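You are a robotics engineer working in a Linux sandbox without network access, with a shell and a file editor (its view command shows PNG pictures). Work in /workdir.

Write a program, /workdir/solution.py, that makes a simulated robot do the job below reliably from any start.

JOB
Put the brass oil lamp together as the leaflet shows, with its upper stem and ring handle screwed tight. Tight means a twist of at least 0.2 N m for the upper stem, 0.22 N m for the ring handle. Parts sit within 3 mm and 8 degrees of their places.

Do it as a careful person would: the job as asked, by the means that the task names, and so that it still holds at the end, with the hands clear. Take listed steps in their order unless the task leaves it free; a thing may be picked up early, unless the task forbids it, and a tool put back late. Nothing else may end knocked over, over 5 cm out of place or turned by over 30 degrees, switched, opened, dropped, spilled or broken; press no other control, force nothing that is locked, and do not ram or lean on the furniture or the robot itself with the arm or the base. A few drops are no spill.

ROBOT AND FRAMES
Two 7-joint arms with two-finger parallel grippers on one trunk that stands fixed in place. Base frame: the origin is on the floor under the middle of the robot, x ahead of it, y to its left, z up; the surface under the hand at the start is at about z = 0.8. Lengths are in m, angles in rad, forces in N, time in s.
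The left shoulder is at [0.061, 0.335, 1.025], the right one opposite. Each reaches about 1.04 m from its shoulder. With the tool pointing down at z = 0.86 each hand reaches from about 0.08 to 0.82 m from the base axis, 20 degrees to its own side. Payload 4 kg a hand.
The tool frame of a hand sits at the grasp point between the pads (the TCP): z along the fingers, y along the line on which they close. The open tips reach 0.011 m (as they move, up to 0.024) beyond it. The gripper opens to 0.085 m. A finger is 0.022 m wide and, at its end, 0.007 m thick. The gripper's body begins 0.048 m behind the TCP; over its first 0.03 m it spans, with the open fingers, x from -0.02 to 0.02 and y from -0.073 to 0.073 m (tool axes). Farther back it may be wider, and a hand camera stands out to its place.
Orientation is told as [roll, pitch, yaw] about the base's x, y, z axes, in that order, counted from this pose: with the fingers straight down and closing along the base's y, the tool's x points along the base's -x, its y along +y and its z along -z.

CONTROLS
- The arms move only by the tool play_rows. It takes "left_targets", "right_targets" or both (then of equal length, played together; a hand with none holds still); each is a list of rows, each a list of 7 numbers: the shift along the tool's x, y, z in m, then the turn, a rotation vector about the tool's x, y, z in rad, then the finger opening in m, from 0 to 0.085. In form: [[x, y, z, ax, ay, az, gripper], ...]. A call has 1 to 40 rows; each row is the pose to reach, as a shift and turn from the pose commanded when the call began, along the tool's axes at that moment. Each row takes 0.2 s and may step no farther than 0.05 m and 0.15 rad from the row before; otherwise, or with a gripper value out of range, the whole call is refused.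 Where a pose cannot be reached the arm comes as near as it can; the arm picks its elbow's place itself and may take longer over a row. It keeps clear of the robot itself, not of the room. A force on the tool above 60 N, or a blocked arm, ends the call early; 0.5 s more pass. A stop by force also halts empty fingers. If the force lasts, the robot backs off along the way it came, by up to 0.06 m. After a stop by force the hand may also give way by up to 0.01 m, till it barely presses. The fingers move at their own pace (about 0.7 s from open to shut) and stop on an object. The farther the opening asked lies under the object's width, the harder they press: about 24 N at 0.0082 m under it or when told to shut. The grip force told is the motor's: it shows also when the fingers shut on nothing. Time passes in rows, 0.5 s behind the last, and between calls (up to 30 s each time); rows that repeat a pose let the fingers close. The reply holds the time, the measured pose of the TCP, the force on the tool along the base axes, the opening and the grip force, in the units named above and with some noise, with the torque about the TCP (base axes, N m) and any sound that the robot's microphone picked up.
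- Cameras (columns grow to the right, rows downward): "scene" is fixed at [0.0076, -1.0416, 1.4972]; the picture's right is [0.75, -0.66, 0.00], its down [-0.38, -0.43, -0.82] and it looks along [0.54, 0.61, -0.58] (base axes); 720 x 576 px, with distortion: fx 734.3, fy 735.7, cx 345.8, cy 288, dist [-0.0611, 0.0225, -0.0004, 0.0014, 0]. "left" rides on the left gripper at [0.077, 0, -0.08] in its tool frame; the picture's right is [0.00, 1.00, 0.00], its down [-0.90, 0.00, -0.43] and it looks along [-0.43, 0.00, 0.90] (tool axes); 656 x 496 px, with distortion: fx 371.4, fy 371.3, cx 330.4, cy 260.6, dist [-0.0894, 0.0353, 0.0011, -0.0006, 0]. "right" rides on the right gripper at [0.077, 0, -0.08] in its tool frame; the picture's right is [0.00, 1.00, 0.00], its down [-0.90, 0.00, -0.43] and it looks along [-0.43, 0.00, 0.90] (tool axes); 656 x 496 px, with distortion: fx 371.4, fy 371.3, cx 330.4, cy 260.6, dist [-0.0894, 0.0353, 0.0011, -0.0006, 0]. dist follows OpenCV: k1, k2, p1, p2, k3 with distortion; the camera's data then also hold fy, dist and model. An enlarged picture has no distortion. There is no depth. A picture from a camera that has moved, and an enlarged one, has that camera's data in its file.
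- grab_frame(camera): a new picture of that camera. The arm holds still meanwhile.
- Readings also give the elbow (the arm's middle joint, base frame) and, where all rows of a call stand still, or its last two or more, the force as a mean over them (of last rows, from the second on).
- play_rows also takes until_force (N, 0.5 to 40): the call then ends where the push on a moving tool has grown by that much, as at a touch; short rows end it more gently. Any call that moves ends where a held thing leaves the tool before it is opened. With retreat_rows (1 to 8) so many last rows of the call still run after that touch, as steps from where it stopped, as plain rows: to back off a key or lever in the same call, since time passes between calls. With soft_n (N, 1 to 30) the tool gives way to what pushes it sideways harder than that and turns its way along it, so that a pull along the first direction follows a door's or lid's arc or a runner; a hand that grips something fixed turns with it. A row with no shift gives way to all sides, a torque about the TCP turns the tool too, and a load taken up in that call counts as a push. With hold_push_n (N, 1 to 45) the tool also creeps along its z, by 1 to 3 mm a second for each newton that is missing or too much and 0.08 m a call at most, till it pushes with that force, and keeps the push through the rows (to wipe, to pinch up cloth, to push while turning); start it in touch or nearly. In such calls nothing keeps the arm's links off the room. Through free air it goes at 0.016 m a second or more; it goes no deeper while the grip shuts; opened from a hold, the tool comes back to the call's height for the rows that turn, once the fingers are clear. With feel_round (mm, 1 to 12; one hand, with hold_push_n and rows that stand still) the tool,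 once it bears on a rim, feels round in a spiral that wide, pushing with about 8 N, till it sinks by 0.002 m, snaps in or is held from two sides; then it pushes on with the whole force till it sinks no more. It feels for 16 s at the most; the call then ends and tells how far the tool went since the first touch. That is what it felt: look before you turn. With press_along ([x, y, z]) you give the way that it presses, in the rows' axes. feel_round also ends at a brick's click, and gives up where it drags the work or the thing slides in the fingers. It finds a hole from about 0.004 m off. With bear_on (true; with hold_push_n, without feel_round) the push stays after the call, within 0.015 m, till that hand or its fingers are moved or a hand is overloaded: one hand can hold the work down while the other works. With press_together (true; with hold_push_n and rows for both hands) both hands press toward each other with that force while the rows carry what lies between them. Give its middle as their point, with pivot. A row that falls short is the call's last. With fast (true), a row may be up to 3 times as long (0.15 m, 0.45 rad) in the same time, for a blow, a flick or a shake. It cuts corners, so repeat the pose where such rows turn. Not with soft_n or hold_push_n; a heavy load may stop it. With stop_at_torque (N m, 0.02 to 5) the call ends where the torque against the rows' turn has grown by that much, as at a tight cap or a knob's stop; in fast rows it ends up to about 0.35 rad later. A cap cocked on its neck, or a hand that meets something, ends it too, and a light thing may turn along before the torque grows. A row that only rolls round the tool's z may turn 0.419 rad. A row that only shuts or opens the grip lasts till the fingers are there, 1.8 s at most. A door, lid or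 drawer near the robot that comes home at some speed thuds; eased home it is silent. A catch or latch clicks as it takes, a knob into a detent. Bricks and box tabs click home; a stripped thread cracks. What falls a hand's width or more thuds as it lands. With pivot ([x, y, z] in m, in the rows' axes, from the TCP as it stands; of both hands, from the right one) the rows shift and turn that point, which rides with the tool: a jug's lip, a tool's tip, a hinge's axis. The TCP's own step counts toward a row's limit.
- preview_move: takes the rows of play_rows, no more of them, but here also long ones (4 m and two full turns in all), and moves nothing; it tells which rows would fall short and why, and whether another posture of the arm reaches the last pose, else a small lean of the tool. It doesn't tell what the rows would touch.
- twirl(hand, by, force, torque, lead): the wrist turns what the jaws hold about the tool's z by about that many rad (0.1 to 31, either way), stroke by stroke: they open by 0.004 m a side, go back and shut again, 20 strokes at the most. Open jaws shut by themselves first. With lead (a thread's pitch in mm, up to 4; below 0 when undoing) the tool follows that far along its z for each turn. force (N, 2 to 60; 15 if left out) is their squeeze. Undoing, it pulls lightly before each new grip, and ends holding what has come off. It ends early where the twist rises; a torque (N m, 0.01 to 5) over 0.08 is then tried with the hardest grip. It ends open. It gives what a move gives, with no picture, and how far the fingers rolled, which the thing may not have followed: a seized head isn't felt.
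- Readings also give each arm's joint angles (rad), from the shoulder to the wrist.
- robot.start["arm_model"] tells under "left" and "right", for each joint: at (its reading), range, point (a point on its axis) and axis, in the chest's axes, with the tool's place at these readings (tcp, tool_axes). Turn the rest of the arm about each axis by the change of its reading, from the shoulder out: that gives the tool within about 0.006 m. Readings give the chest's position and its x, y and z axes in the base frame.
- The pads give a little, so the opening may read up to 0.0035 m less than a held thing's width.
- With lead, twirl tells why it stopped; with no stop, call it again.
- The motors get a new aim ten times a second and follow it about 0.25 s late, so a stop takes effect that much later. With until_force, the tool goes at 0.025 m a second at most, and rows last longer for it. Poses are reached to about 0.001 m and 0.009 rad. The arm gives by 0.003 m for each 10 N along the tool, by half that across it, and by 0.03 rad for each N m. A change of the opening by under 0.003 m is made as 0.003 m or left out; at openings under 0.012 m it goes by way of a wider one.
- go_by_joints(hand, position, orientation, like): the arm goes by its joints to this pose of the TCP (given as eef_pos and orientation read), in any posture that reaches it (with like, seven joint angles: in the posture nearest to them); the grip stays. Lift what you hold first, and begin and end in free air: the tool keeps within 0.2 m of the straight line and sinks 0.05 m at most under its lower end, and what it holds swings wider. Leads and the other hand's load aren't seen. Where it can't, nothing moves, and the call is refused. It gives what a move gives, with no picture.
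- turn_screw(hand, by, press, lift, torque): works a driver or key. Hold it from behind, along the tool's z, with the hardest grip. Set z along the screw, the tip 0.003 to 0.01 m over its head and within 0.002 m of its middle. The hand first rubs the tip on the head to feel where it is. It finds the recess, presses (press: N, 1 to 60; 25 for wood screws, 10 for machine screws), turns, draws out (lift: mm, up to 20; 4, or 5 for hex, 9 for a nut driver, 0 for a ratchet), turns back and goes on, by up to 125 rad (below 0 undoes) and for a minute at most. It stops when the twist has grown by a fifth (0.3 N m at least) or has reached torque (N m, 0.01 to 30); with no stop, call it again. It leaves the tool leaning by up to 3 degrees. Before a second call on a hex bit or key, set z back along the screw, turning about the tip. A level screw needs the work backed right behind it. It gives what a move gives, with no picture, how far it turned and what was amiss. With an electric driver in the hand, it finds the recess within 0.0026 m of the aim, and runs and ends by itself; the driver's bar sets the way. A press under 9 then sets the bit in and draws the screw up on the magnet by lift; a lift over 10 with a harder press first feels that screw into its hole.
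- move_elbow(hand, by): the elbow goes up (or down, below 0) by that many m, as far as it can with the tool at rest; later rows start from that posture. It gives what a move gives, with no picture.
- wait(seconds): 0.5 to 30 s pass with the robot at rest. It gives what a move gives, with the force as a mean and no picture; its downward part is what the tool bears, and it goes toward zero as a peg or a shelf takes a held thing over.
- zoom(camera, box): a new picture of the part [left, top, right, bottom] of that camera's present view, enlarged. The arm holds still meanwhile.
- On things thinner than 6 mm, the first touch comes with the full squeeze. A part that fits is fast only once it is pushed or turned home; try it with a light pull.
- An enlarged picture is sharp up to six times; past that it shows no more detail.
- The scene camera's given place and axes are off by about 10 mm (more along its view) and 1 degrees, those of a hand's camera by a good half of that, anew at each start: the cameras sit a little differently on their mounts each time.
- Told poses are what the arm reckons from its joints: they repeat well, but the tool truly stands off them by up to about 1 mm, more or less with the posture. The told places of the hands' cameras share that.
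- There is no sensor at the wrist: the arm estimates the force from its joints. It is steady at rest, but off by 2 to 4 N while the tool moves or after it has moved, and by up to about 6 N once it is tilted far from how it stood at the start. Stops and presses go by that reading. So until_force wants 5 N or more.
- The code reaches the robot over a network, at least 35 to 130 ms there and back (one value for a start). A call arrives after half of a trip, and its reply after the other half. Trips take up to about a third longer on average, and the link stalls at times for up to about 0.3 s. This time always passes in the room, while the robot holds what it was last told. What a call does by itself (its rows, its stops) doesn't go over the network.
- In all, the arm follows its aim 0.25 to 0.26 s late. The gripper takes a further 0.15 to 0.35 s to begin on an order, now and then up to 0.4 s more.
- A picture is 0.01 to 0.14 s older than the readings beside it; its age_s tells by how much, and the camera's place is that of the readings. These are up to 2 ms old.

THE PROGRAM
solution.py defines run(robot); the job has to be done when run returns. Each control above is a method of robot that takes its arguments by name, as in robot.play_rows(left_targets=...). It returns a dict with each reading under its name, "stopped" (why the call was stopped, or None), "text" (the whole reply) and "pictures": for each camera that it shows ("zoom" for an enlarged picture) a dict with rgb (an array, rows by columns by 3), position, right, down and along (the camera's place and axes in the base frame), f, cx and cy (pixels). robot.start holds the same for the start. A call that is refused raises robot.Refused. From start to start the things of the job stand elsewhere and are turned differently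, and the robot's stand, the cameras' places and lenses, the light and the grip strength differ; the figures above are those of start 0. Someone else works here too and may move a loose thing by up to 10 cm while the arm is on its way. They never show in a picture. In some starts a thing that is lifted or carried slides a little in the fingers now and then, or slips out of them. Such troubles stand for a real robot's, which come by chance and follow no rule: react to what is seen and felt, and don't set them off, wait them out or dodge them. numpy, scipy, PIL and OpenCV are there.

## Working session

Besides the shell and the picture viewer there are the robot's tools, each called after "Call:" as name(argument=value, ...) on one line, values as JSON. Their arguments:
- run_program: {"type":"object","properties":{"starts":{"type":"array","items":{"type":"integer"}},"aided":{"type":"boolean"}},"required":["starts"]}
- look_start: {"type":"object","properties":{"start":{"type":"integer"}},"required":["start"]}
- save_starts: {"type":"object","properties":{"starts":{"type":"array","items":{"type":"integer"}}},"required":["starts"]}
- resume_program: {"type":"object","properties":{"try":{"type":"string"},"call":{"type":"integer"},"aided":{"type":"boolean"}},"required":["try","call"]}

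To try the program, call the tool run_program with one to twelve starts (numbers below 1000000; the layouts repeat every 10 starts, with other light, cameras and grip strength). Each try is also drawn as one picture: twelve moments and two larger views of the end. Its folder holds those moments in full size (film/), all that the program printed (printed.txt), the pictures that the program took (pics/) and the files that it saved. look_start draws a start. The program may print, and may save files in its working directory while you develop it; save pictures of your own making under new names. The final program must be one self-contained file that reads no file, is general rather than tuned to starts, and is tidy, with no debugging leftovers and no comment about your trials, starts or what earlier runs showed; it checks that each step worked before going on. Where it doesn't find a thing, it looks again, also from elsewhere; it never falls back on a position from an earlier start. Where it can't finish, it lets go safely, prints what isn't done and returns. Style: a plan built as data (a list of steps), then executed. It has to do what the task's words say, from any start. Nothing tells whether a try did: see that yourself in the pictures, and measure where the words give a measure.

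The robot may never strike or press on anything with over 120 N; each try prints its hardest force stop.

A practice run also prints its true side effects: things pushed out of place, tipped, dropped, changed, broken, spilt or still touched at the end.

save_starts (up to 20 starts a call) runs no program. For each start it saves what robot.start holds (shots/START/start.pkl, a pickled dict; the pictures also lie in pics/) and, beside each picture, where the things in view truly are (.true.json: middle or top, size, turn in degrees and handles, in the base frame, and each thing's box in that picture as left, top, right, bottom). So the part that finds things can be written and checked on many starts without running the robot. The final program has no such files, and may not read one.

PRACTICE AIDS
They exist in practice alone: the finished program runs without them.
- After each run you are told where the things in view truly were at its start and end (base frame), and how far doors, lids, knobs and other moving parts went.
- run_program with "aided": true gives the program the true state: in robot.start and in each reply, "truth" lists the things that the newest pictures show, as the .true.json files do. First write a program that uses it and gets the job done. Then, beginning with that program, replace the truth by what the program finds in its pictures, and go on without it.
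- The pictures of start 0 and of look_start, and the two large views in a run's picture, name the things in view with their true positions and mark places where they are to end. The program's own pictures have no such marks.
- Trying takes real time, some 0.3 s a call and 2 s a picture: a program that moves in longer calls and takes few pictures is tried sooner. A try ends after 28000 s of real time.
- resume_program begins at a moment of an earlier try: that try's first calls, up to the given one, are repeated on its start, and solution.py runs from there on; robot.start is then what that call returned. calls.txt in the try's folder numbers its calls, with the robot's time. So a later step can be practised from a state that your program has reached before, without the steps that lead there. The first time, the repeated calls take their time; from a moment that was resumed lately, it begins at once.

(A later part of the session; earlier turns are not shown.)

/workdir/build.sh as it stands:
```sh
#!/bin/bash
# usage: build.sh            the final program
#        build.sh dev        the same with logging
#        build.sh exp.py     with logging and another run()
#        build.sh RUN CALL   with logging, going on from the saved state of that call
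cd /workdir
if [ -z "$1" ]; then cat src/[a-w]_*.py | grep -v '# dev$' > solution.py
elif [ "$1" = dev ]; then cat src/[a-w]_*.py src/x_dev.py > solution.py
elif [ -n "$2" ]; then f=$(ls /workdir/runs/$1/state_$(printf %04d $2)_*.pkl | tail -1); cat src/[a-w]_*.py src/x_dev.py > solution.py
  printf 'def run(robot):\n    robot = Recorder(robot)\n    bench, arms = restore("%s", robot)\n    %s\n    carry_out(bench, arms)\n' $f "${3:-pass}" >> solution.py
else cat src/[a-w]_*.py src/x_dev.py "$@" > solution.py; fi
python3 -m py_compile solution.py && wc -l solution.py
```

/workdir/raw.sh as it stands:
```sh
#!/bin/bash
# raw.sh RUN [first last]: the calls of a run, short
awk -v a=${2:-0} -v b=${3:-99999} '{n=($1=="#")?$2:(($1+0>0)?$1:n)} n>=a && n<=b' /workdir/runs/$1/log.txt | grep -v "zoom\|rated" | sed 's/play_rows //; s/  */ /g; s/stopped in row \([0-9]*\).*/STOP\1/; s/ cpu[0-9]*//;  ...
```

```bash
cd /workdir && for s in 94 96 97 98; do echo "== $s"; grep "SETBACK\|relay\|DROP" runs/051_start$s/log.txt | sed 's/cpu[0-9]* //' | cut -c1-230 | head -14; done; cat tmp/drop.py; ls -t tmp/e1[0-2]*.py | head -20; diff tmp/src_backup_051/p_steps.py src/p_steps.py | grep '^[<>]' | cut -c1-170 | head -60;  diff tmp/src_backup_051/k_grasp.py src/k_grasp.py | grep '^[<>]' | cut -c1-170
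```

```text
== 94
# 652 DELIBERATE DROP
# 665 SETBACK mount the lamp shade not in its seat: lamp shade
# 892 SETBACK mount the lamp shade the lamp shade is not to be seen
# 988 SETBACK mount the lamp shade the lamp shade is not to be seen
# 1091 SETBACK mount the lamp shade the lamp shade is not to be seen
# 1181 SETBACK mount the lamp shade the lamp shade is not to be seen
# 1273 SETBACK mount the lamp shade the lamp shade is not to be seen
# 1369 SETBACK mount the lamp shade the lamp shade is not to be seen
# 1462 SETBACK mount the lamp shade the lamp shade is not to be seen
== 96
# 270 SETBACK mount the oil font the oil font has slid in the fingers
# 430 SETBACK mount the upper stem the upper stem has slid in the fingers
# 725 DELIBERATE DROP
# 741 SETBACK mount the lamp shade not in its seat: lamp shade
# 804 SETBACK mount the lamp shade the lamp shade is not where it was
# 892 SETBACK mount the lamp shade there is no way to bring the lamp shade to its place
# 892 SETBACK mount the lamp shade there is no way to bring the lamp shade to its place
# 892 SETBACK mount the lamp shade there is no way to bring the lamp shade to its place
# 892 SETBACK mount the lamp shade there is no way to bring the lamp shade to its place
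# 892 SETBACK mount the lamp shade there is no way to bring the lamp shade to its place
# 892 SETBACK mount the lamp shade there is no way to bring the lamp shade to its place
# 892 SETBACK mount the lamp shade there is no way to bring the lamp shade to its place
== 97
# 159 SETBACK stand the lamp foot the right arm fell short
# 174 SETBACK stand the lamp foot not in its seat: lamp foot
# 256 SETBACK mount the baluster the baluster slipped out of the fingers
# 541 SETBACK mount the upper stem the fingers met something on the way to the upper stem
# 609 SETBACK mount the upper stem the fingers met something on the way to the upper stem
# 679 SETBACK mount the upper stem the upper stem slipped out of the fingers
# 770 SETBACK mount the upper stem the upper stem is not to be seen
# 1056 SETBACK mount the ring handle the upper stem is not where it was
# 1139 SETBACK screw the ring handle the shade bar is not where it was
# 1251 SETBACK mount the lamp shade the lamp shade slipped out of the fingers
# 1321 DELIBERATE DROP
# 1335 SETBACK mount the lamp shade not in its seat: lamp shade
# 1404 SETBACK mount the lamp shade the fingers missed the lamp shade
# 1473 SETBACK mount the lamp shade the fingers missed the lamp shade
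== 98
# 184 SETBACK mount the baluster the baluster is not where it was
# 600 SETBACK mount the shade bar the shade bar slipped out of the fingers
# 848 DELIBERATE DROP
# 862 SETBACK mount the lamp shade not in its seat: lamp shade
# 915 relay [-0.02  0.    0.36] left 5.16 w15 | tilt 39 az -119 camz -0.63 open 33 c 2.07 | tilt 86 az -79 camz -0.98 open 33 c 0.24 || right 0.87 w2 | tilt 90 az 21 camz 0.73 open 20 c 0.24 | tilt 75 az 74 camz 0.97 open 20 c 0.2
# 915 relay [-0.02  0.12  0.3 ] left 5.20 w15 | tilt 39 az -119 camz -0.63 open 33 c 2.07 | tilt 86 az -79 camz -0.98 open 33 c 0.28 || right 1.56 w2 | tilt 79 az 31 camz 0.70 open 20 c 0.93 | tilt 60 az 74 camz 0.87 open 20 c 0.2
# 915 relay [0.   0.16 0.2 ] left 5.28 w15 | tilt 39 az -119 camz -0.63 open 33 c 2.07 | tilt 86 az -79 camz -0.98 open 33 c 0.36 || right 3.36 w2 | tilt 93 az 18 camz 0.73 open 20 c 2.68 | tilt 80 az 74 camz 0.98 open 20 c 0.23
# 915 relay [-0.02  0.    0.36] right 12.71 w15 | tilt 36 az 61 camz 0.59 open 33 c 6.17 | tilt 35 az 0 camz -0.29 open 33 c 3.59 || None
# 915 relay [-0.02  0.12  0.3 ] right 11.07 w15 | tilt 36 az 61 camz 0.59 open 33 c 6.17 | tilt 15 az 36 camz -0.19 open 33 c 2.08 || None
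# 915 relay [0.   0.16 0.2 ] right 10.93 w15 | tilt 36 az 61 camz 0.59 open 33 c 6.17 | tilt 10 az 90 camz -0.17 open 33 c 1.94 || None
# 932 SETBACK mount the lamp shade the lamp shade is not where it was
# 1047 SETBACK mount the lamp shade the lamp shade is not to be seen
# 1099 relay [-0.02  0.    0.36] left 5.13 w15 | tilt 34 az -121 camz 0.56 open 33 c 1.42 | tilt 80 az -90 camz 0.98 open 33 c 0.32 || right 1.63 w2 | tilt 73 az 18 camz 0.64 open 20 c 0.24 | tilt 65 az 74 camz 0.91 open 20 c 0.32
# 1099 relay [-0.02  0.12  0.3 ] left 5.21 w15 | tilt 34 az -121 camz 0.56 open 33 c 1.42 | tilt 80 az -90 camz 0.98 open 33 c 0.40 || right 1.98 w2 | tilt 55 az 45 camz 0.41 open 20 c 0.95 | tilt 35 az 74 camz 0.57 open 20 c 0.17

_insert, _dropped = insert, set()
DROPS = {"94": 16, "95": 16, "96": 16, "97": 17, "98": 17, "99": 17}
def insert(bench, arm, stance, step):
    n = os.getcwd().rsplit("start", 1)[-1]
    if DROPS.get(n) == PLAN.index(step) and not _dropped:
        _dropped.add(n)
        seat = nearest_seat(bench, step, stance.part)
        out = unit((seat[:3, 3] - bench.part(FOOT).T[:3, 3]) * (1, 1, 0))
        note("DELIBERATE DROP")
        arm.line(shifted(seat @ inv(arm.hold), 0.025 * UP + 0.012 * out))
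        arm.stance = stance
        return
    return _insert(bench, arm, stance, step)
tmp/e125.py
tmp/e124.py
tmp/e123.py
tmp/e122.py
tmp/e121.py
tmp/e120.py
tmp/e119.py
tmp/e118.py
tmp/e117.py
tmp/e116.py
tmp/e115.py
tmp/e114.py
tmp/e113.py
tmp/e112.py
tmp/e111.py
tmp/e110.py
tmp/e109.py
tmp/e108.py
tmp/e107.py
tmp/e106.py
> FOOT_SLIDE = 0.07  # the heavy foot may sink this far in the fingers
<         set_down(bench, *take(bench, arms, FOOT, Goal(shifted(YAWS, bench.spot), 0.035)))
>         set_down(bench, *take(bench, arms, FOOT, Goal(shifted(YAWS, bench.spot), FOOT_SLIDE)))
<     """Takes aim with the part that is held over its seat and slides it in; where it meets the rim, it aims a little aside."""
>     """Takes aim with the part that is held over its seat and slides it in; where it meets the rim, it aims a little aside.
> 
>     The hand moves sideways only after a first look has shown that the part hangs clear.
>     """
<     for _ in range(8):
>     for look in range(9):
<         arm.line(showing_pose(bench, arm, mouth))
>         if look:
>             arm.line(showing_pose(bench, arm, mouth))
<         if change < 2.5 * MM:
>         if look and change < 2.5 * MM:
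>     withdraw(arm)
<     carry(bench, arm, stance)
>     come_down(bench, arm, stance)
<             brace = bracing(bench, arm.other, thread.brace, stance.tool)
>             brace = thread.brace and bracing(bench, arm.other, thread.brace, stance.tool)
<     if hold_still(bench, arm.other, thread.brace) and thing.kind is RING:
<         winder.ease()
<         line_up_bar(bench, arm.other)
>         if thread.brace and hold_still(bench, arm.other, thread.brace):
>             winder.ease()
>             line_up_bar(bench, arm.other)
< BY_A_CUP = Brace(FONT, [((58, 0, 29), 18, side) for side in range(-40, 41, 10)])
<     Step(mount, STEM, FOOT, (0, 0, 165), 7, short=-1),
<     Step(screw, STEM, seat=(0, 0, 160), thread=Thread(26, 26, 32, 0.4, least_twist=0.2, most_twist=0.42, brace=BY_A_CUP)),
>     Step(mount, STEM, FOOT, (0, 0, 165), 7, short=0),
>     Step(screw, STEM, seat=(0, 0, 160), thread=Thread(26, 26, 32, least_twist=0.2, most_twist=0.42, spun=True)),
<     Step(screw, RING, seat=(0, 0, 66.2), thread=Thread(6.4, 36, 50, 0.08, least_twist=0.22, most_twist=0.38, brace=BY_A_SLOT)),
>     Step(screw, RING, seat=(0, 0, 66.2), thread=Thread(6.4, 36, 50, least_twist=0.22, most_twist=0.38, brace=BY_A_SLOT)),
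<                 cost = 2.5 * (1 - touch) + 10 * abs(across) + 0.25 * min(abs(pitch - 44) * DEG, 1.5)
>                 cost = 2.5 * (1 - touch) + ramp(margins.max(), 5.5 * MM, 3 * MM) + 10 * abs(across) + 0.25 * min(abs(pitch - 44) * DEG, 1.5)
```

```bash
cd /workdir && for x in "072_start117 438 451" "072_start117 512 524" "072_start117 575 600"; do set -- $x; echo "== $1"; W=210 ./raw.sh $1 $2 $3 | grep -v "zoom\|grab_frame\|go_by\|rated\|brassi" | cut -c1-210; done; O=1 python3 -m tmp.v 072_start117 close 440 640 4 0.6
```

```text
== 072_start117
438 t742 r n1 [g38.] -> [570.1 16.9 978.8] F [ 0.9 -0.1 -0.4] M [-0.06 0.15 0.11] gap 37.4/0 
439 t743 r n4 [ 0.3 -0.1 -45. 0. 0. 0. 38. ] -> [ 556.7 3.8 1019.7] F [ 1.4 0.2 -2.2] M [ 0. 0.15 -0.06] gap 37.4/0 
# 441 slid [-0.36 0.32 0. ]
# 441 check lamp foot [0.89 0.63] [55. 21.] [ 0.22 0.14 -0.43] [ 0. 0. -0.]
# 441 check oil font [0.52 0.69] [496. 304.] [-0.44 -0.23 0.85] [0. 0. 0.03]
# 441 check wick holder [0.72 0.62] [76. 47.] [ 0.47 -0.05 0.12] [-0.89 -0.49 -0.16]
# 441 check wick holder [0.62 0.65] [74. 91.] [-0.03 -0.21 -0.43] [ 1.26 -0.32 -0.24]
# 441 check wick holder [0.61 0.64] [72. 29.] [-0.13 -0.09 -0.16] [-0.65 -0.5 -0.22]
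# 441 check wick holder [0.59 0.69] [80. 90.] [ 0.5 0.21 -0.02] [ 0.06 -0.13 0.34]
# 441 check font lid [0.69 0.76] [210. 220.] [-0.39 -0.15 -0.59] [-0.02 0.06 0.39]
# 441 CHECKPOINT s9
# 441 plan upper stem 24 1 None
# 441 plan upper stem 24 4 None
# 441 plan upper stem 1 4 None
# 441 plan upper stem 24 4 right 9.07 w26/m5.8 | tilt 15 az -59 camz 0.05 open 37 c 2.30 | tilt 2 az 30 camz 0.04 open 44 c 5.49
# 441 plan upper stem 1 4 right 9.07 w26/m5.8 | tilt 15 az -59 camz 0.05 open 37 c 2.30 | tilt 2 az 30 camz 0.04 open 44 c 5.49
442 t761 r n1 [g37.2] -> [ 556.8 3.8 1019.4] F [ 1.2 0. -2.3] M [ 0. 0.11 -0.05] gap 37.4/0 
443 t762 r n2 [ 17.14 0. -36.13 -0.08 0.03 0.09 37.2 ] -> [ 557. 3.2 1059.6] F [ 2.3 1.5 -1.4] M [-0.03 0.25 0.09] gap 37.4/0 
444 t765 r n9 [ -5.57 237.8 76.6 -9.75 -10.21 8.33 37.2 ] -> [ 745.1 -144.9 987.3] F [-1.5 -0.2 -1.2] M [-0.13 -0.21 0. ] gap 37.4/0 
446 t768 r n1 [ 0.82 -0.25 -0.38 -0.05 0.02 -0.1 37.2 ] -> [ 814.1 -363.6 875.9] F [ 0.4 -1. -0.8] M [-0.04 0.08 0.05] gap 37.4/0 
# 447 pick upper stem right [0.78] [246.] [-0.4 -0.17 0. ] -0.13
448 t769 r n1 [-0.54 0.44 0.15 -0.06 -0.01 0.03 37.2 ] -> [ 814.2 -363.7 875.9] F [ 0.3 -0.7 -0.7] M [-0.08 0.04 0.08] gap 37.4/0 
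449 t772 r n10 [ -2.8 -11.32 43.53 -0.06 -0.01 0.03 37.2 ] {'until_force': 12} -> [ 814. -364.7 842.2] F [ 2.1 -0.4 -0.5] M [-0.18 0.28 0.02] gap 37.4/0 STOP10
# 449 SETBACK mount the upper stem the fingers met something on the way to the upper stem
# 449 CHECKPOINT trouble
450 t773 r n4 [ 2.2 11.64 -43.41 0. 0. 0. 37.2 ] -> [ 813.4 -364.6 886.5] F [-0.5 -0.3 0.8] M [0.01 0.03 0.15] gap 37.4/0 
451 t775 r n1 [g85.] -> [ 813.1 -364.3 886.7] F [-0.1 -1. -0.1] M [0.18 0. 0.15] gap 85.1/0 
== 072_start117
512 t914 r n2 [31.43 0.37 26.84 0.34 -0.09 -0.15 85. ] -> [ 621.9 -374. 965.7] F [ 0.4 -1.1 0.8] M [0.03 0.28 0.22] gap 85.1/0 
# 513 plan upper stem 24 1 None
# 513 plan upper stem 24 4 None
# 513 plan upper stem 1 4 None
# 513 plan upper stem 24 4 right 10.49 w26/m5.8 | tilt 15 az -61 camz 0.04 open 32 c 2.98 | tilt 2 az 30 camz 0.04 open 44 c 5.63
# 513 plan upper stem 1 4 right 10.49 w26/m5.8 | tilt 15 az -61 camz 0.04 open 32 c 2.98 | tilt 2 az 30 camz 0.04 open 44 c 5.63
514 t930 r n1 [g32.2] -> [ 621.8 -374.1 965.2] F [-0.1 -1. 0. ] M [0.06 0.1 0.22] gap 32.5/0 
519 t946 r n1 [ 0.86 -0.83 -0.12 -0.02 0.11 0.22 32.2 ] -> [ 808. -352.7 873.6] F [ 0.1 0.2 -2.2] M [-0.22 -0.02 0.05] gap 32.9/0 
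# 520 pick upper stem right [0.74] [262.] [-0.32 -0.18 -0.02] -0.16
521 t947 r n1 [-0.61 1.03 0.03 -0.24 -0.3 -0.26 32.2 ] -> [ 808.1 -353.8 873.8] F [-0.9 0.2 -2.5] M [-0.3 -0.17 0.16] gap 32.9/0 
522 t949 r n9 [-0.22 -0.01 44.96 -0.07 0.15 -0.14 32.2 ] {'until_force': 12} -> [ 811.9 -361.8 843. ] F [-0.3 0.1 0.5] M [-0.22 0.15 0.11] gap 32.5/0 STOP9
# 522 SETBACK mount the upper stem the fingers met something on the way to the upper stem
# 522 CHECKPOINT trouble
523 t951 r n4 [ -0.15 0.12 -45. 0. 0. 0. 32.2 ] -> [ 805.7 -350.7 885.9] F [ 0.6 -0.4 0.3] M [ 0.01 0.05 -0.07] gap 32.9/0 
524 t952 r n1 [g85.] -> [ 805.6 -350.7 885.7] F [0.2 0. 0.3] M [-0.01 0.05 -0.02] gap 85.1/0 
== 072_start117
575 t1080 r n7 [106.25 167. -54.99 -11.09 -0.16 -19.78 85. ] -> [ 780.8 -117.7 968.1] F [ 0.3 -0.2 0. ] M [-0.05 0.03 0.14] gap 85.1/0 
580 t1091 r n9 [ -13.83 -112.06 3.43 38.1 -8.84 34.88 85. ] -> [ 776. -242.1 1094.7] F [ 0.9 0.3 -1.4] M [ 0.19 -0.09 0. ] gap 85.1/0 
581 t1094 r n10 [ -8.13 -4.11 -28.86 23.41 -2.74 54.45 85. ] -> [ 759.7 -247.9 1119.4] F [ 1.2 -0.6 -0.1] M [0.09 0.16 0.27] gap 85.1/0 
582 t1096 r n10 [ 171.89 75.34 -110.47 23.12 20.22 50.9 85. ] -> [ 623.8 -374.9 1006.3] F [0.4 0.4 0. ] M [-0.09 0.25 0.22] gap 85.1/0 
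583 t1097 r n2 [30.83 1.95 25.03 0.05 0.08 0.18 85. ] -> [ 623.5 -372.4 966.3] F [-0.1 -0.3 0. ] M [-0.06 -0.03 0.24] gap 85.1/0 
# 585 plan upper stem 24 1 None
# 585 plan upper stem 24 4 None
# 585 plan upper stem 1 4 None
# 585 plan upper stem 24 4 right 14.66 w26/m5.8 | tilt 15 az -61 camz 0.04 open 32 c 2.95 | tilt 2 az 30 camz 0.04 open 44 c 5.63
# 585 plan upper stem 1 4 right 10.87 w42/m-9.0 | tilt 29 az -66 camz 0.48 open 60 c 1.12 | tilt 29 az 63 camz 0.48 open 60 c 5.69
586 t1113 r n1 [g59.8] -> [ 623.7 -372.9 966.3] F [ 0.4 -1.4 0.5] M [0.04 0.08 0.44] gap 59.8/0 
591 t1141 r n3 [-0.6 0.26 60.19 0.14 0.1 -0.1 59.8 ] -> [ 783. -330.7 873.4] F [ 0.2 -1.3 0.4] M [0.12 0.03 0. ] gap 59.8/0 
592 t1142 r n1 [ 0.68 -0.74 0.16 -0.11 -0.04 0.24 59.8 ] -> [ 783.8 -331.5 872.9] F [-0.9 -0.6 -3. ] M [-0.15 -0.17 0.06] gap 59.8/0 
# 593 pick upper stem right [0.82] [271.] [-0.32 0.08 -0.02] 0.03
594 t1143 r n1 [-0.28 -0.18 -0.88 0.15 0.11 -0.23 59.8 ] -> [ 783.8 -330.3 873.6] F [-1.5 -1.5 -1.7] M [-0.03 -0.19 -0.03] gap 59.8/0 
595 t1145 r n10 [ 0.32 0.46 45.27 -0.1 0.07 0.22 59.8 ] {'until_force': 12} -> [ 793. -351.1 834.1] F [-1.7 -1.7 -1. ] M [ 0.13 -0.22 0.34] gap 59.8/0 
596 t1147 r n1 [g0.] -> [ 792.9 -351. 834.3] F [-1.2 -2.1 -1.1] M [ 0.17 -0.17 0.34] gap 42.0/23 
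# 596 gripped 42.00 41.80 22.8
597 t1149 r n5 [ 17.05 2.34 -30.38 0. 0. 0. 0. ] -> [ 793.1 -350.9 869. ] F [-1.8 -0.3 -2.4] M [-0.08 -0.31 -0.02] gap 42.0/22 
598 t1151 r n3 [ -0.06 0.11 -60. 0.06 0.02 0. 0. ] -> [ 780.2 -323.7 920.3] F [-0.8 0.4 -2.7] M [-0.16 -0.06 -0.05] gap 42.0/23 
```

View /workdir/tmp/o.png

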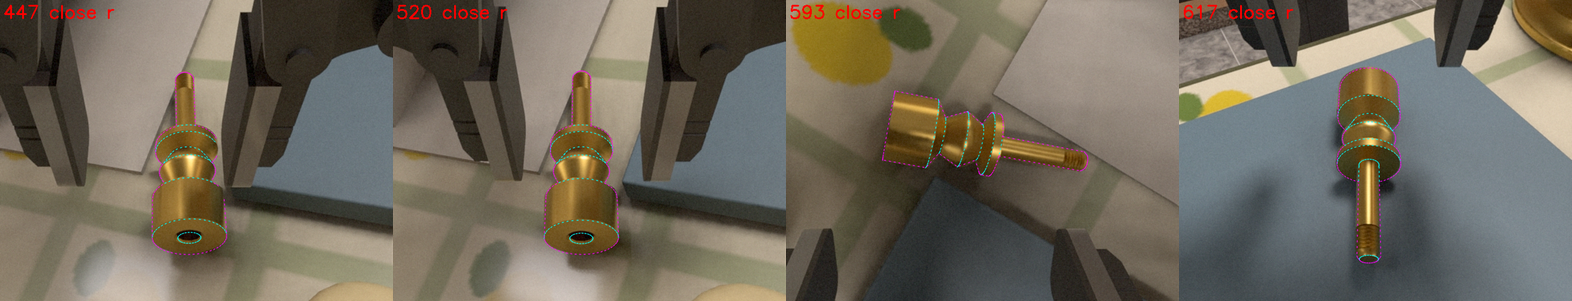

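```bash
cd /workdir && (timeout 400 python3 -m tmp.sim 0 'screw|steady' > tmp/s0.txt 2>&1 & timeout 400 python3 -m tmp.sim 5 'screw|steady' > tmp/s1.txt 2>&1; wait); cat tmp/s0.txt tmp/s1.txt | cut -c1-160; ./build.sh dev; cp -r src tmp/src_backup_074; df -h /workdir | tail -1
```

```text
0 ok cpu 76 calls 381 plans 17 setbacks 0
   screw left 0.68 [ 0.5677  0.9152 -0.7052  0.5496  0.5527  1.7769 -0.1357] brace None
   screw right 0.12 [ 0.2126  0.5724 -0.4961  1.153   0.262   1.4766  0.3823] brace None
   screw left 2.91 [ 0.6748  0.7653 -0.3575  0.6391  0.2497  1.7639 -0.8893] brace 0.77
   screw right 0.32 [ 0.2633  0.5679 -0.4772  0.8771  0.2535  1.7435 -0.6299] brace 0.64
   steady (0.64 [-0.4234 -0.8682 -0.2588] -0.97 0.03)
5 ok cpu 84 calls 364 plans 16 setbacks 0
   screw left 0.18 [ 0.2249  0.6412 -0.4533  1.0253  0.2652  1.5269 -0.3476] brace None
   screw right 1.59 [ 0.5644  0.81   -0.3617  0.8331  0.2596  1.5335 -0.0437] brace None
   screw left 0.51 [ 0.2834  0.6517 -0.4269  0.72    0.2611  1.8066 -1.6157] brace 0.52
   steady (0.57 [ 0.1908  0.9816 -0.    ] 1.00 0.03)
2991 solution.py
/dev/vda        252G   21G   62G  25% /
```

Call:
run_program(starts=[120,121,122,123,124,125,126,127,128,129])

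```text
start 120: the program ran to its end; ended at 1399 s after 806 calls; force stops 0; side effects: none; picture: runs/074_start120/film.png
truly, at the start (base frame, m): lamp foot middle [0.65, -0.06, 0.886], turned -90.0 degrees; baluster middle [0.509, 0.169, 0.833], turned -5.0 degrees; drip pan middle [0.675, 0.24, 0.822], turned -90.0 degrees; brass bead middle [0.478, 0.046, 0.814], turned -65.0 degrees; oil font middle [0.66, 0.11, 0.834], turned -45.0 degrees; wick holder middle [0.52, 0.27, 0.822], turned -90.0 degrees; wick holder middle [0.52, 0.22, 0.822], turned -90.0 degrees; wick holder middle [0.57, 0.27, 0.822], turned -90.0 degrees; wick holder middle [0.57, 0.22, 0.822], turned -90.0 degrees; font lid middle [0.535, -0.095, 0.81], turned -62.0 degrees; shade bar middle [0.53, -0.261, 0.822], turned 30.0 degrees; fluted collar middle [0.646, -0.362, 0.82], turned 92.0 degrees; lamp shade middle [0.7, -0.22, 0.85], turned 0.0 degrees; lamp shade middle [0.7, -0.295, 0.85], turned 0.0 degrees; upper stem middle [0.708, -0.39, 0.826], turned 56.0 degrees; ring handle middle [0.565, -0.351, 0.822], turned -12.0 degrees
truly, at the end (base frame, m): lamp foot middle [0.525, -0.089, 0.886], turned -64.0 degrees; baluster middle [0.526, -0.09, 0.847], turned -9.0 degrees; drip pan middle [0.525, -0.09, 0.874], turned -65.0 degrees; brass bead middle [0.526, -0.089, 0.891], turned 16.0 degrees; oil font middle [0.525, -0.089, 0.92], turned -32.0 degrees; wick holder middle [0.476, -0.058, 0.946], turned -105.0 degrees; wick holder middle [0.494, -0.138, 0.946], turned -32.0 degrees; wick holder middle [0.574, -0.12, 0.946], turned -79.0 degrees; wick holder middle [0.556, -0.04, 0.946], turned -101.0 degrees; font lid middle [0.526, -0.089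, 0.95], turned -75.0 degrees; shade bar middle [0.525, -0.089, 1.008], turned -33.0 degrees; fluted collar middle [0.526, -0.089, 1.02], turned -6.0 degrees; lamp shade middle [0.574, -0.12, 1.039], turned -30.0 degrees; lamp shade middle [0.478, -0.058, 1.039], turned 147.0 degrees; upper stem middle [0.525, -0.089, 0.998], turned -91.0 degrees; ring handle middle [0.525, -0.089, 1.053], turned 132.0 degrees
Setback (mount the lamp shade): the lamp shade slipped out of the fingers
The lamp is together.

start 121: the program ran to its end; ended at 1469 s after 837 calls; force stops 0; side effects: none; picture: runs/074_start121/film.png
truly, at the start (base frame, m): lamp foot middle [0.7, -0.01, 0.886], turned -90.0 degrees; baluster middle [0.585, 0.2, 0.833], turned -90.0 degrees; drip pan middle [0.68, 0.355, 0.821], turned -96.0 degrees; brass bead middle [0.562, 0.123, 0.823], turned -165.0 degrees; oil font middle [0.71, 0.16, 0.834], turned -45.0 degrees; wick holder middle [0.57, 0.32, 0.822], turned -90.0 degrees; wick holder middle [0.57, 0.27, 0.822], turned -90.0 degrees; wick holder middle [0.556, 0.382, 0.808], turned 177.0 degrees; wick holder middle [0.62, 0.27, 0.822], turned -90.0 degrees; font lid middle [0.605, -0.135, 0.824], turned 150.0 degrees; shade bar middle [0.666, -0.207, 0.822], turned -93.0 degrees; fluted collar middle [0.659, -0.338, 0.82], turned -157.0 degrees; lamp shade middle [0.752, -0.181, 0.85], turned -3.0 degrees; lamp shade middle [0.748, -0.256, 0.85], turned -3.0 degrees; upper stem middle [0.567, -0.24, 0.826], turned 90.0 degrees; ring handle middle [0.711, -0.265, 0.822], turned -39.0 degrees
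truly, at the end (base frame, m): lamp foot middle [0.589, -0.034, 0.886], turned -34.0 degrees; baluster middle [0.589, -0.034, 0.847], turned -93.0 degrees; drip pan middle [0.589, -0.034, 0.874], turned 152.0 degrees; brass bead middle [0.588, -0.034, 0.891], turned -133.0 degrees; oil font middle [0.589, -0.034, 0.92], turned -47.0 degrees; wick holder middle [0.549, 0.008, 0.946], turned -139.0 degrees; wick holder middle [0.547, -0.074, 0.946], turned -85.0 degrees; wick holder middle [0.632, 0.005, 0.946], turned 73.0 degrees; wick holder middle [0.628, -0.077, 0.946], turned -108.0 degrees; font lid middle [0.588, -0.035, 0.95], turned 125.0 degrees; shade bar middle [0.589, -0.034, 1.008], turned 134.0 degrees; fluted collar middle [0.589, -0.034, 1.02], turned -79.0 degrees; lamp shade middle [0.549, 0.007, 1.039], turned -45.0 degrees; lamp shade middle [0.629, -0.076, 1.039], turned -45.0 degrees; upper stem middle [0.589, -0.034, 0.998], turned -99.0 degrees; ring handle middle [0.589, -0.034, 1.053], turned 175.0 degrees
Setback (mount the upper stem): the upper stem has slid in the fingers
Setback (mount the ring handle): the ring handle slipped out of the fingers
The lamp is together.

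start 122: the program ran to its end; ended at 1679 s after 943 calls; force stops 0; side effects: none; picture: runs/074_start122/film.png
truly, at the start (base frame, m): lamp foot middle [0.712, -0.027, 0.886], turned -88.0 degrees; baluster middle [0.546, 0.218, 0.833], turned -37.0 degrees; drip pan middle [0.724, 0.28, 0.822], turned -91.0 degrees; brass bead middle [0.541, 0.101, 0.823], turned -112.0 degrees; oil font middle [0.708, 0.15, 0.834], turned -46.0 degrees; wick holder middle [0.546, 0.375, 0.808], turned -177.0 degrees; wick holder middle [0.569, 0.262, 0.822], turned -91.0 degrees; wick holder middle [0.619, 0.311, 0.822], turned -91.0 degrees; wick holder middle [0.619, 0.261, 0.822], turned -91.0 degrees; font lid middle [0.643, -0.223, 0.824], turned 75.0 degrees; shade bar middle [0.605, -0.043, 0.808], turned 65.0 degrees; fluted collar middle [0.705, -0.304, 0.82], turned -6.0 degrees; lamp shade middle [0.75, -0.17, 0.85], turned 0.0 degrees; lamp shade middle [0.75, -0.245, 0.85], turned 0.0 degrees; upper stem middle [0.837, -0.203, 0.812], turned -169.0 degrees; ring handle middle [0.692, -0.16, 0.822], turned -4.0 degrees
truly, at the end (base frame, m): lamp foot middle [0.592, -0.04, 0.886], turned -12.0 degrees; baluster middle [0.592, -0.04, 0.847], turned -38.0 degrees; drip pan middle [0.592, -0.039, 0.874], turned -99.0 degrees; brass bead middle [0.592, -0.04, 0.891], turned -79.0 degrees; oil font middle [0.592, -0.04, 0.92], turned -22.0 degrees; wick holder middle [0.571, -0.094, 0.946], turned -83.0 degrees; wick holder middle [0.646, -0.062, 0.946], turned -85.0 degrees; wick holder middle [0.538, -0.019, 0.946], turned -112.0 degrees; font lid middle [0.592, -0.039, 0.95], turned 78.0 degrees; shade bar middle [0.592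, -0.039, 1.008], turned 157.0 degrees; fluted collar middle [0.592, -0.04, 1.02], turned 15.0 degrees; lamp shade middle [0.538, -0.017, 1.039], turned -22.0 degrees; lamp shade middle [0.646, -0.062, 1.039], turned -22.0 degrees; upper stem middle [0.592, -0.04, 0.998], turned -29.0 degrees; ring handle middle [0.592, -0.04, 1.053], turned 172.0 degrees; oil lamp upper board middle [0.665, -0.235, 0.813], turned -90.0 degrees
Setback (stand the lamp foot): the right arm fell short
Setback (stand the lamp foot): not in its seat: lamp foot
Setback (mount the shade bar): the shade bar slipped out of the fingers
The lamp is together.

start 123: the program ran to its end; ended at 1419 s after 809 calls; force stops 0; side effects: none; picture: runs/074_start123/film.png
truly, at the start (base frame, m): lamp foot middle [0.674, -0.021, 0.886], turned -91.0 degrees; baluster middle [0.516, 0.234, 0.833], turned -18.0 degrees; drip pan middle [0.669, 0.339, 0.822], turned 178.0 degrees; brass bead middle [0.535, 0.135, 0.823], turned -90.0 degrees; oil font middle [0.666, 0.174, 0.834], turned 91.0 degrees; wick holder middle [0.52, 0.32, 0.822], turned -90.0 degrees; wick holder middle [0.539, 0.081, 0.818], turned -64.0 degrees; wick holder middle [0.55, 0.359, 0.818], turned 25.0 degrees; wick holder middle [0.482, 0.176, 0.818], turned 76.0 degrees; font lid middle [0.525, -0.146, 0.824], turned -67.0 degrees; shade bar middle [0.615, -0.2, 0.822], turned -90.0 degrees; fluted collar middle [0.621, -0.394, 0.806], turned 36.0 degrees; lamp shade middle [0.7, -0.17, 0.85], turned 0.0 degrees; lamp shade middle [0.7, -0.245, 0.85], turned 0.0 degrees; upper stem middle [0.736, -0.348, 0.828], turned -33.0 degrees; ring handle middle [0.559, -0.344, 0.821], turned 13.0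 degrees
truly, at the end (base frame, m): lamp foot middle [0.586, -0.027, 0.886], turned -81.0 degrees; baluster middle [0.586, -0.027, 0.847], turned -13.0 degrees; drip pan middle [0.586, -0.027, 0.874], turned 108.0 degrees; brass bead middle [0.586, -0.027, 0.891], turned -63.0 degrees; oil font middle [0.586, -0.027, 0.92], turned 68.0 degrees; wick holder middle [0.532, -0.006, 0.946], turned -128.0 degrees; wick holder middle [0.639, -0.049, 0.946], turned -79.0 degrees; wick holder middle [0.564, -0.081, 0.946], turned -174.0 degrees; font lid middle [0.585, -0.027, 0.95], turned -121.0 degrees; shade bar middle [0.586, -0.026, 1.008], turned -19.0 degrees; fluted collar middle [0.586, -0.026, 1.02], turned -50.0 degrees; lamp shade middle [0.64, -0.045, 1.039], turned -19.0 degrees; lamp shade middle [0.531, -0.008, 1.039], turned -20.0 degrees; upper stem middle [0.586, -0.027, 0.998], turned -152.0 degrees; ring handle middle [0.586, -0.027, 1.053], turned -171.0 degrees; oil lamp upper board middle [0.615, -0.235, 0.813], turned -90.0 degrees
Setback (mount the fluted collar): the fluted collar slipped out of the fingers
The lamp is together.

start 124: the program ran to its end; ended at 1244 s after 715 calls; force stops 0; side effects: none; picture: runs/074_start124/film.png
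truly, at the start (base frame, m): lamp foot middle [0.699, -0.064, 0.886], turned -92.0 degrees; baluster middle [0.544, 0.227, 0.833], turned -55.0 degrees; drip pan middle [0.725, 0.24, 0.822], turned -90.0 degrees; brass bead middle [0.554, 0.136, 0.823], turned -3.0 degrees; oil font middle [0.71, 0.11, 0.834], turned -45.0 degrees; wick holder middle [0.57, 0.27, 0.822], turned -90.0 degrees; wick holder middle [0.564, 0.31, 0.818], turned -158.0 degrees; wick holder middle [0.62, 0.27, 0.822], turned -90.0 degrees; wick holder middle [0.62, 0.22, 0.822], turned -90.0 degrees; font lid middle [0.585, -0.205, 0.824], turned -90.0 degrees; shade bar middle [0.659, -0.288, 0.822], turned -178.0 degrees; fluted collar middle [0.578, -0.378, 0.82], turned -52.0 degrees; lamp shade middle [0.75, -0.22, 0.85], turned 0.0 degrees; lamp shade middle [0.75, -0.295, 0.85], turned 0.0 degrees; upper stem middle [0.785, -0.186, 0.826], turned -169.0 degrees; ring handle middle [0.639, -0.388, 0.822], turned -136.0 degrees
truly, at the end (base frame, m): lamp foot middle [0.593, -0.064, 0.886], turned -82.0 degrees; baluster middle [0.593, -0.065, 0.847], turned 142.0 degrees; drip pan middle [0.593, -0.064, 0.874], turned -97.0 degrees; brass bead middle [0.593, -0.064, 0.891], turned 3.0 degrees; oil font middle [0.593, -0.065, 0.92], turned -31.0 degrees; wick holder middle [0.543, -0.035, 0.946], turned -122.0 degrees; wick holder middle [0.623, -0.015, 0.946], turned 54.0 degrees; wick holder middle [0.642, -0.094, 0.946], turned -75.0 degrees; wick holder middle [0.563, -0.115, 0.946], turned -119.0 degrees; font lid middle [0.592, -0.064, 0.95], turned -98.0 degrees; shade bar middle [0.593, -0.064, 1.008], turned 149.0 degrees; fluted collar middle [0.593, -0.064, 1.02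], turned -125.0 degrees; lamp shade middle [0.543, -0.034, 1.039], turned -31.0 degrees; lamp shade middle [0.643, -0.094, 1.039], turned -29.0 degrees; upper stem middle [0.593, -0.064, 0.998], turned -141.0 degrees; ring handle middle [0.593, -0.064, 1.053], turned 132.0 degrees
The lamp is together.

start 125: the program ran to its end; ended at 1480 s after 811 calls; force stops 0; side effects: none; picture: runs/074_start125/film.png
truly, at the start (base frame, m): lamp foot middle [0.645, 0.08, 0.886], turned -89.0 degrees; baluster middle [0.497, 0.307, 0.833], turned -112.0 degrees; drip pan middle [0.675, 0.39, 0.822], turned -90.0 degrees; brass bead middle [0.493, 0.247, 0.823], turned 118.0 degrees; oil font middle [0.66, 0.26, 0.834], turned -45.0 degrees; wick holder middle [0.52, 0.42, 0.822], turned -90.0 degrees; wick holder middle [0.52, 0.37, 0.822], turned -90.0 degrees; wick holder middle [0.503, 0.46, 0.818], turned -167.0 degrees; wick holder middle [0.57, 0.37, 0.822], turned -90.0 degrees; font lid middle [0.652, -0.049, 0.824], turned -100.0 degrees; shade bar middle [0.6, -0.169, 0.822], turned 81.0 degrees; fluted collar middle [0.562, -0.04, 0.82], turned -2.0 degrees; lamp shade middle [0.7, -0.07, 0.85], turned 0.0 degrees; lamp shade middle [0.7, -0.145, 0.85], turned 0.0 degrees; upper stem middle [0.501, -0.211, 0.826], turned -66.0 degrees; ring handle middle [0.545, -0.21, 0.842], turned -90.0 degrees
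truly, at the end (base frame, m): lamp foot middle [0.562, 0.095, 0.886], turned -108.0 degrees; baluster middle [0.561, 0.095, 0.847], turned -110.0 degrees; drip pan middle [0.562, 0.095, 0.874], turned 158.0 degrees; brass bead middle [0.561, 0.095, 0.891], turned 139.0 degrees; oil font middle [0.562, 0.095, 0.92], turned -19.0 degrees; wick holder middle [0.616, 0.077, 0.946], turned -81.0 degrees; wick holder middle [0.506, 0.114, 0.946], turned -139.0 degrees; wick holder middle [0.58, 0.15, 0.946], turned -129.0 degrees; wick holder middle [0.543, 0.041, 0.946], turned -108.0 degrees; font lid middle [0.562, 0.095, 0.95], turned -101.0 degrees; shade bar middle [0.561, 0.095, 1.008], turned -19.0 degrees; fluted collar middle [0.562, 0.095, 1.02], turned -80.0 degrees; lamp shade middle [0.506, 0.114, 1.039], turned -19.0 degrees; lamp shade middle [0.616, 0.077, 1.039], turned -19.0 degrees; upper stem middle [0.562, 0.095, 0.998], turned -153.0 degrees; ring handle middle [0.562, 0.095, 1.053], turned -115.0 degrees
Setback (mount the fluted collar): the fluted collar is not where it was
The lamp is together.

start 126: the program ran to its end; ended at 1468 s after 804 calls; force stops 0; side effects: none; picture: runs/074_start126/film.png
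truly, at the start (base frame, m): lamp foot middle [0.7, 0.04, 0.886], turned -90.0 degrees; baluster middle [0.585, 0.25, 0.833], turned -90.0 degrees; drip pan middle [0.725, 0.34, 0.822], turned -90.0 degrees; brass bead middle [0.558, 0.171, 0.823], turned -17.0 degrees; oil font middle [0.71, 0.21, 0.834], turned -45.0 degrees; wick holder middle [0.566, 0.43, 0.808], turned -1.0 degrees; wick holder middle [0.531, 0.264, 0.818], turned 39.0 degrees; wick holder middle [0.532, 0.325, 0.818], turned -82.0 degrees; wick holder middle [0.62, 0.32, 0.822], turned -90.0 degrees; font lid middle [0.585, -0.041, 0.818], turned 131.0 degrees; shade bar middle [0.703, -0.145, 0.822], turned 102.0 degrees; fluted collar middle [0.615, -0.123, 0.82], turned -20.0 degrees; lamp shade middle [0.75, -0.12, 0.85], turned 0.0 degrees; lamp shade middle [0.75, -0.195, 0.85], turned 0.0 degrees; upper stem middle [0.774, -0.291, 0.826], turned 78.0 degrees; ring handle middle [0.694, -0.277, 0.822], turned -94.0 degrees
truly, at the end (base frame, m): lamp foot middle [0.61, 0.071, 0.886], turned -99.0 degrees; baluster middle [0.61, 0.07, 0.847], turned 113.0 degrees; drip pan middle [0.61, 0.071, 0.874], turned -111.0 degrees; brass bead middle [0.61, 0.071, 0.891], turned 33.0 degrees; oil font middle [0.61, 0.071, 0.92], turned -106.0 degrees; wick holder middle [0.626, 0.126, 0.946], turned -138.0 degrees; wick holder middle [0.593, 0.015, 0.946], turned -24.0 degrees; wick holder middle [0.665, 0.055, 0.946], turned -115.0 degrees; wick holder middle [0.554, 0.087, 0.946], turned -106.0 degrees; font lid middle [0.61, 0.071, 0.95], turned 140.0 degrees; shade bar middle [0.609, 0.07, 1.008], turned 164.0 degrees; fluted collar middle [0.61, 0.07, 1.02], turned -95.0 degrees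; lamp shade middle [0.554, 0.087, 1.039], turned -16.0 degrees; lamp shade middle [0.665, 0.054, 1.039], turned -16.0 degrees; upper stem middle [0.61, 0.071, 0.998], turned -156.0 degrees; ring handle middle [0.61, 0.071, 1.053], turned 176.0 degrees
Setback (mount the lamp shade): the lamp shade is not where it was
The lamp is together.

start 127: the program ran to its end; ended at 1284 s after 739 calls; force stops 0; side effects: none; picture: runs/074_start127/film.png
truly, at the start (base frame, m): lamp foot middle [0.65, -0.017, 0.886], turned -88.0 degrees; baluster middle [0.566, 0.268, 0.833], turned -139.0 degrees; drip pan middle [0.728, 0.341, 0.822], turned -26.0 degrees; brass bead middle [0.542, 0.172, 0.823], turned -68.0 degrees; oil font middle [0.71, 0.16, 0.834], turned -45.0 degrees; wick holder middle [0.57, 0.32, 0.822], turned -90.0 degrees; wick holder middle [0.532, 0.354, 0.818], turned 102.0 degrees; wick holder middle [0.62, 0.32, 0.822], turned -90.0 degrees; wick holder middle [0.58, 0.082, 0.818], turned -76.0 degrees; font lid middle [0.688, -0.202, 0.824], turned -107.0 degrees; shade bar middle [0.678, -0.295, 0.822], turned -172.0 degrees; fluted collar middle [0.724, -0.123, 0.82], turned 168.0 degrees; lamp shade middle [0.756, -0.169, 0.85], turned 0.0 degrees; lamp shade middle [0.757, -0.244, 0.85], turned 0.0 degrees; upper stem middle [0.786, -0.379, 0.812], turned -79.0 degrees; ring handle middle [0.603, -0.367, 0.817], turned 57.0 degrees
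truly, at the end (base frame, m): lamp foot middle [0.613, -0.04, 0.886], turned -93.0 degrees; baluster middle [0.613, -0.039, 0.847], turned 136.0 degrees; drip pan middle [0.612, -0.04, 0.874], turned -70.0 degrees; brass bead middle [0.612, -0.04, 0.891], turned -48.0 degrees; oil font middle [0.613, -0.04, 0.92], turned -108.0 degrees; wick holder middle [0.668, -0.057, 0.946], turned -89.0 degrees; wick holder middle [0.631, 0.016, 0.946], turned 105.0 degrees; wick holder middle [0.558, -0.022, 0.946], turned -79.0 degrees; wick holder middle [0.595, -0.095, 0.946], turned -52.0 degrees; font lid middle [0.612, -0.039, 0.95], turned -101.0 degrees; shade bar middle [0.613, -0.039, 1.008], turned 162.0 degrees; fluted collar middle [0.613, -0.039, 1.02], turned 145.0 degrees; lamp shade middle [0.558, -0.021, 1.039], turned -18.0 degrees; lamp shade middle [0.668, -0.057, 1.039], turned -17.0 degrees; upper stem middle [0.613, -0.04, 0.998], turned -161.0 degrees; ring handle middle [0.613, -0.04, 1.053], turned 173.0 degrees
The lamp is together.

start 128: the program ran to its end; ended at 1245 s after 725 calls; force stops 0; side effects: none; picture: runs/074_start128/film.png
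truly, at the start (base frame, m): lamp foot middle [0.69, 0.073, 0.886], turned -91.0 degrees; baluster middle [0.584, 0.31, 0.833], turned 70.0 degrees; drip pan middle [0.717, 0.381, 0.822], turned -94.0 degrees; brass bead middle [0.532, 0.236, 0.823], turned -162.0 degrees; oil font middle [0.698, 0.228, 0.834], turned -3.0 degrees; wick holder middle [0.564, 0.421, 0.822], turned -94.0 degrees; wick holder middle [0.561, 0.371, 0.822], turned -94.0 degrees; wick holder middle [0.614, 0.418, 0.822], turned -94.0 degrees; wick holder middle [0.611, 0.368, 0.822], turned -94.0 degrees; font lid middle [0.609, -0.136, 0.824], turned 97.0 degrees; shade bar middle [0.58, -0.029, 0.822], turned 84.0 degrees; fluted collar middle [0.604, -0.269, 0.811], turned 127.0 degrees; lamp shade middle [0.75, -0.07, 0.85], turned 0.0 degrees; lamp shade middle [0.75, -0.145, 0.85], turned 0.0 degrees; upper stem middle [0.784, -0.226, 0.828], turned -33.0 degrees; ring handle middle [0.665, -0.228, 0.822], turned -77.0 degrees
truly, at the end (base frame, m): lamp foot middle [0.608, 0.119, 0.886], turned -96.0 degrees; baluster middle [0.608, 0.119, 0.847], turned 82.0 degrees; drip pan middle [0.608, 0.119, 0.874], turned 156.0 degrees; brass bead middle [0.608, 0.119, 0.891], turned -136.0 degrees; oil font middle [0.607, 0.119, 0.92], turned -19.0 degrees; wick holder middle [0.626, 0.174, 0.946], turned -92.0 degrees; wick holder middle [0.589, 0.064, 0.946], turned -145.0 degrees; wick holder middle [0.662, 0.101, 0.946], turned -53.0 degrees; wick holder middle [0.553, 0.138, 0.946], turned -112.0 degrees; font lid middle [0.607, 0.119, 0.95], turned 100.0 degrees; shade bar middle [0.608, 0.118, 1.008], turned 162.0 degrees; fluted collar middle [0.608, 0.119, 1.02], turned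 -123.0 degrees; lamp shade middle [0.663, 0.1, 1.039], turned -19.0 degrees; lamp shade middle [0.554, 0.136, 1.039], turned -18.0 degrees; upper stem middle [0.608, 0.119, 0.998], turned -125.0 degrees; ring handle middle [0.608, 0.119, 1.053], turned 154.0 degrees
The lamp is together.

start 129: the program ran to its end; ended at 3550 s after 1694 calls; force stops 0; side effects: velon wick1 on the floor; picture: runs/074_start129/film.png
truly, at the start (base frame, m): lamp foot middle [0.686, 0.033, 0.886], turned -84.0 degrees; baluster middle [0.509, 0.254, 0.833], turned 113.0 degrees; drip pan middle [0.675, 0.34, 0.822], turned -90.0 degrees; brass bead middle [0.524, 0.19, 0.823], turned 115.0 degrees; oil font middle [0.66, 0.21, 0.834], turned -45.0 degrees; wick holder middle [0.482, 0.348, 0.818], turned -110.0 degrees; wick holder middle [0.52, 0.32, 0.822], turned -90.0 degrees; wick holder middle [0.57, 0.37, 0.822], turned -90.0 degrees; wick holder middle [0.57, 0.32, 0.822], turned -90.0 degrees; font lid middle [0.53, -0.075, 0.824], turned 36.0 degrees; shade bar middle [0.655, -0.146, 0.822], turned -94.0 degrees; fluted collar middle [0.588, -0.322, 0.81], turned 85.0 degrees; lamp shade middle [0.7, -0.12, 0.85], turned 0.0 degrees; lamp shade middle [0.7, -0.195, 0.85], turned 0.0 degrees; upper stem middle [0.776, -0.191, 0.812], turned -7.0 degrees; ring handle middle [0.646, -0.248, 0.822], turned 175.0 degrees
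truly, at the end (base frame, m): lamp foot middle [0.561, 0.069, 0.886], turned -103.0 degrees; baluster middle [0.561, 0.069, 0.847], turned 112.0 degrees; drip pan middle [0.561, 0.069, 0.874], turned 129.0 degrees; brass bead middle [0.561, 0.069, 0.891], turned 153.0 degrees; oil font middle [0.561, 0.069, 0.92], turned -37.0 degrees; wick holder middle [0.514, 0.104, 0.946], turned -165.0 degrees; wick holder middle [0.06, 0.295, 0.008], turned -112.0 degrees; wick holder middle [0.527, 0.022, 0.946], turned -114.0 degrees; wick holder middle [0.607, 0.034, 0.946], turned 68.0 degrees; font lid middle [0.561, 0.069, 0.95], turned 24.0 degrees; shade bar middle [0.655, -0.146, 0.822], turned -94.0 degrees; fluted collar middle [0.588, -0.322, 0.81], turned 85.0 degrees; lamp shade middle [0.7, -0.12, 0.85], turned 0.0 degrees; lamp shade middle [0.7, -0.195, 0.85], turned 0.0 degrees; upper stem middle [0.561, 0.069, 0.998], turned 41.0 degrees; ring handle middle [0.646, -0.248, 0.822], turned 175.0 degrees
Setback (screw the upper stem): not in its seat: wick holder, wick holder
Setback (mount the wick holder): not in its seat: wick holder
Setback (mount the wick holder): there is no way to bring the wick holder to its place
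Setback (mount the wick holder): the wick holder is not to be seen
Setback (mount the wick holder): the wick holder is not to be seen
Setback (mount the wick holder): the wick holder is not to be seen
Setback (mount the wick holder): the wick holder is not to be seen
Setback (mount the wick holder): the wick holder is not to be seen
Setback (mount the wick holder): the wick holder is not to be seen
Setback (mount the wick holder): the wick holder is not to be seen
Gave up: the wick holder is not to be seen. Not done: mount the wick holder; screw the upper stem; mount the shade bar; mount the fluted collar; mount the ring handle; screw the ring handle; mount the lamp shade; mount the lamp shade; finish.
```

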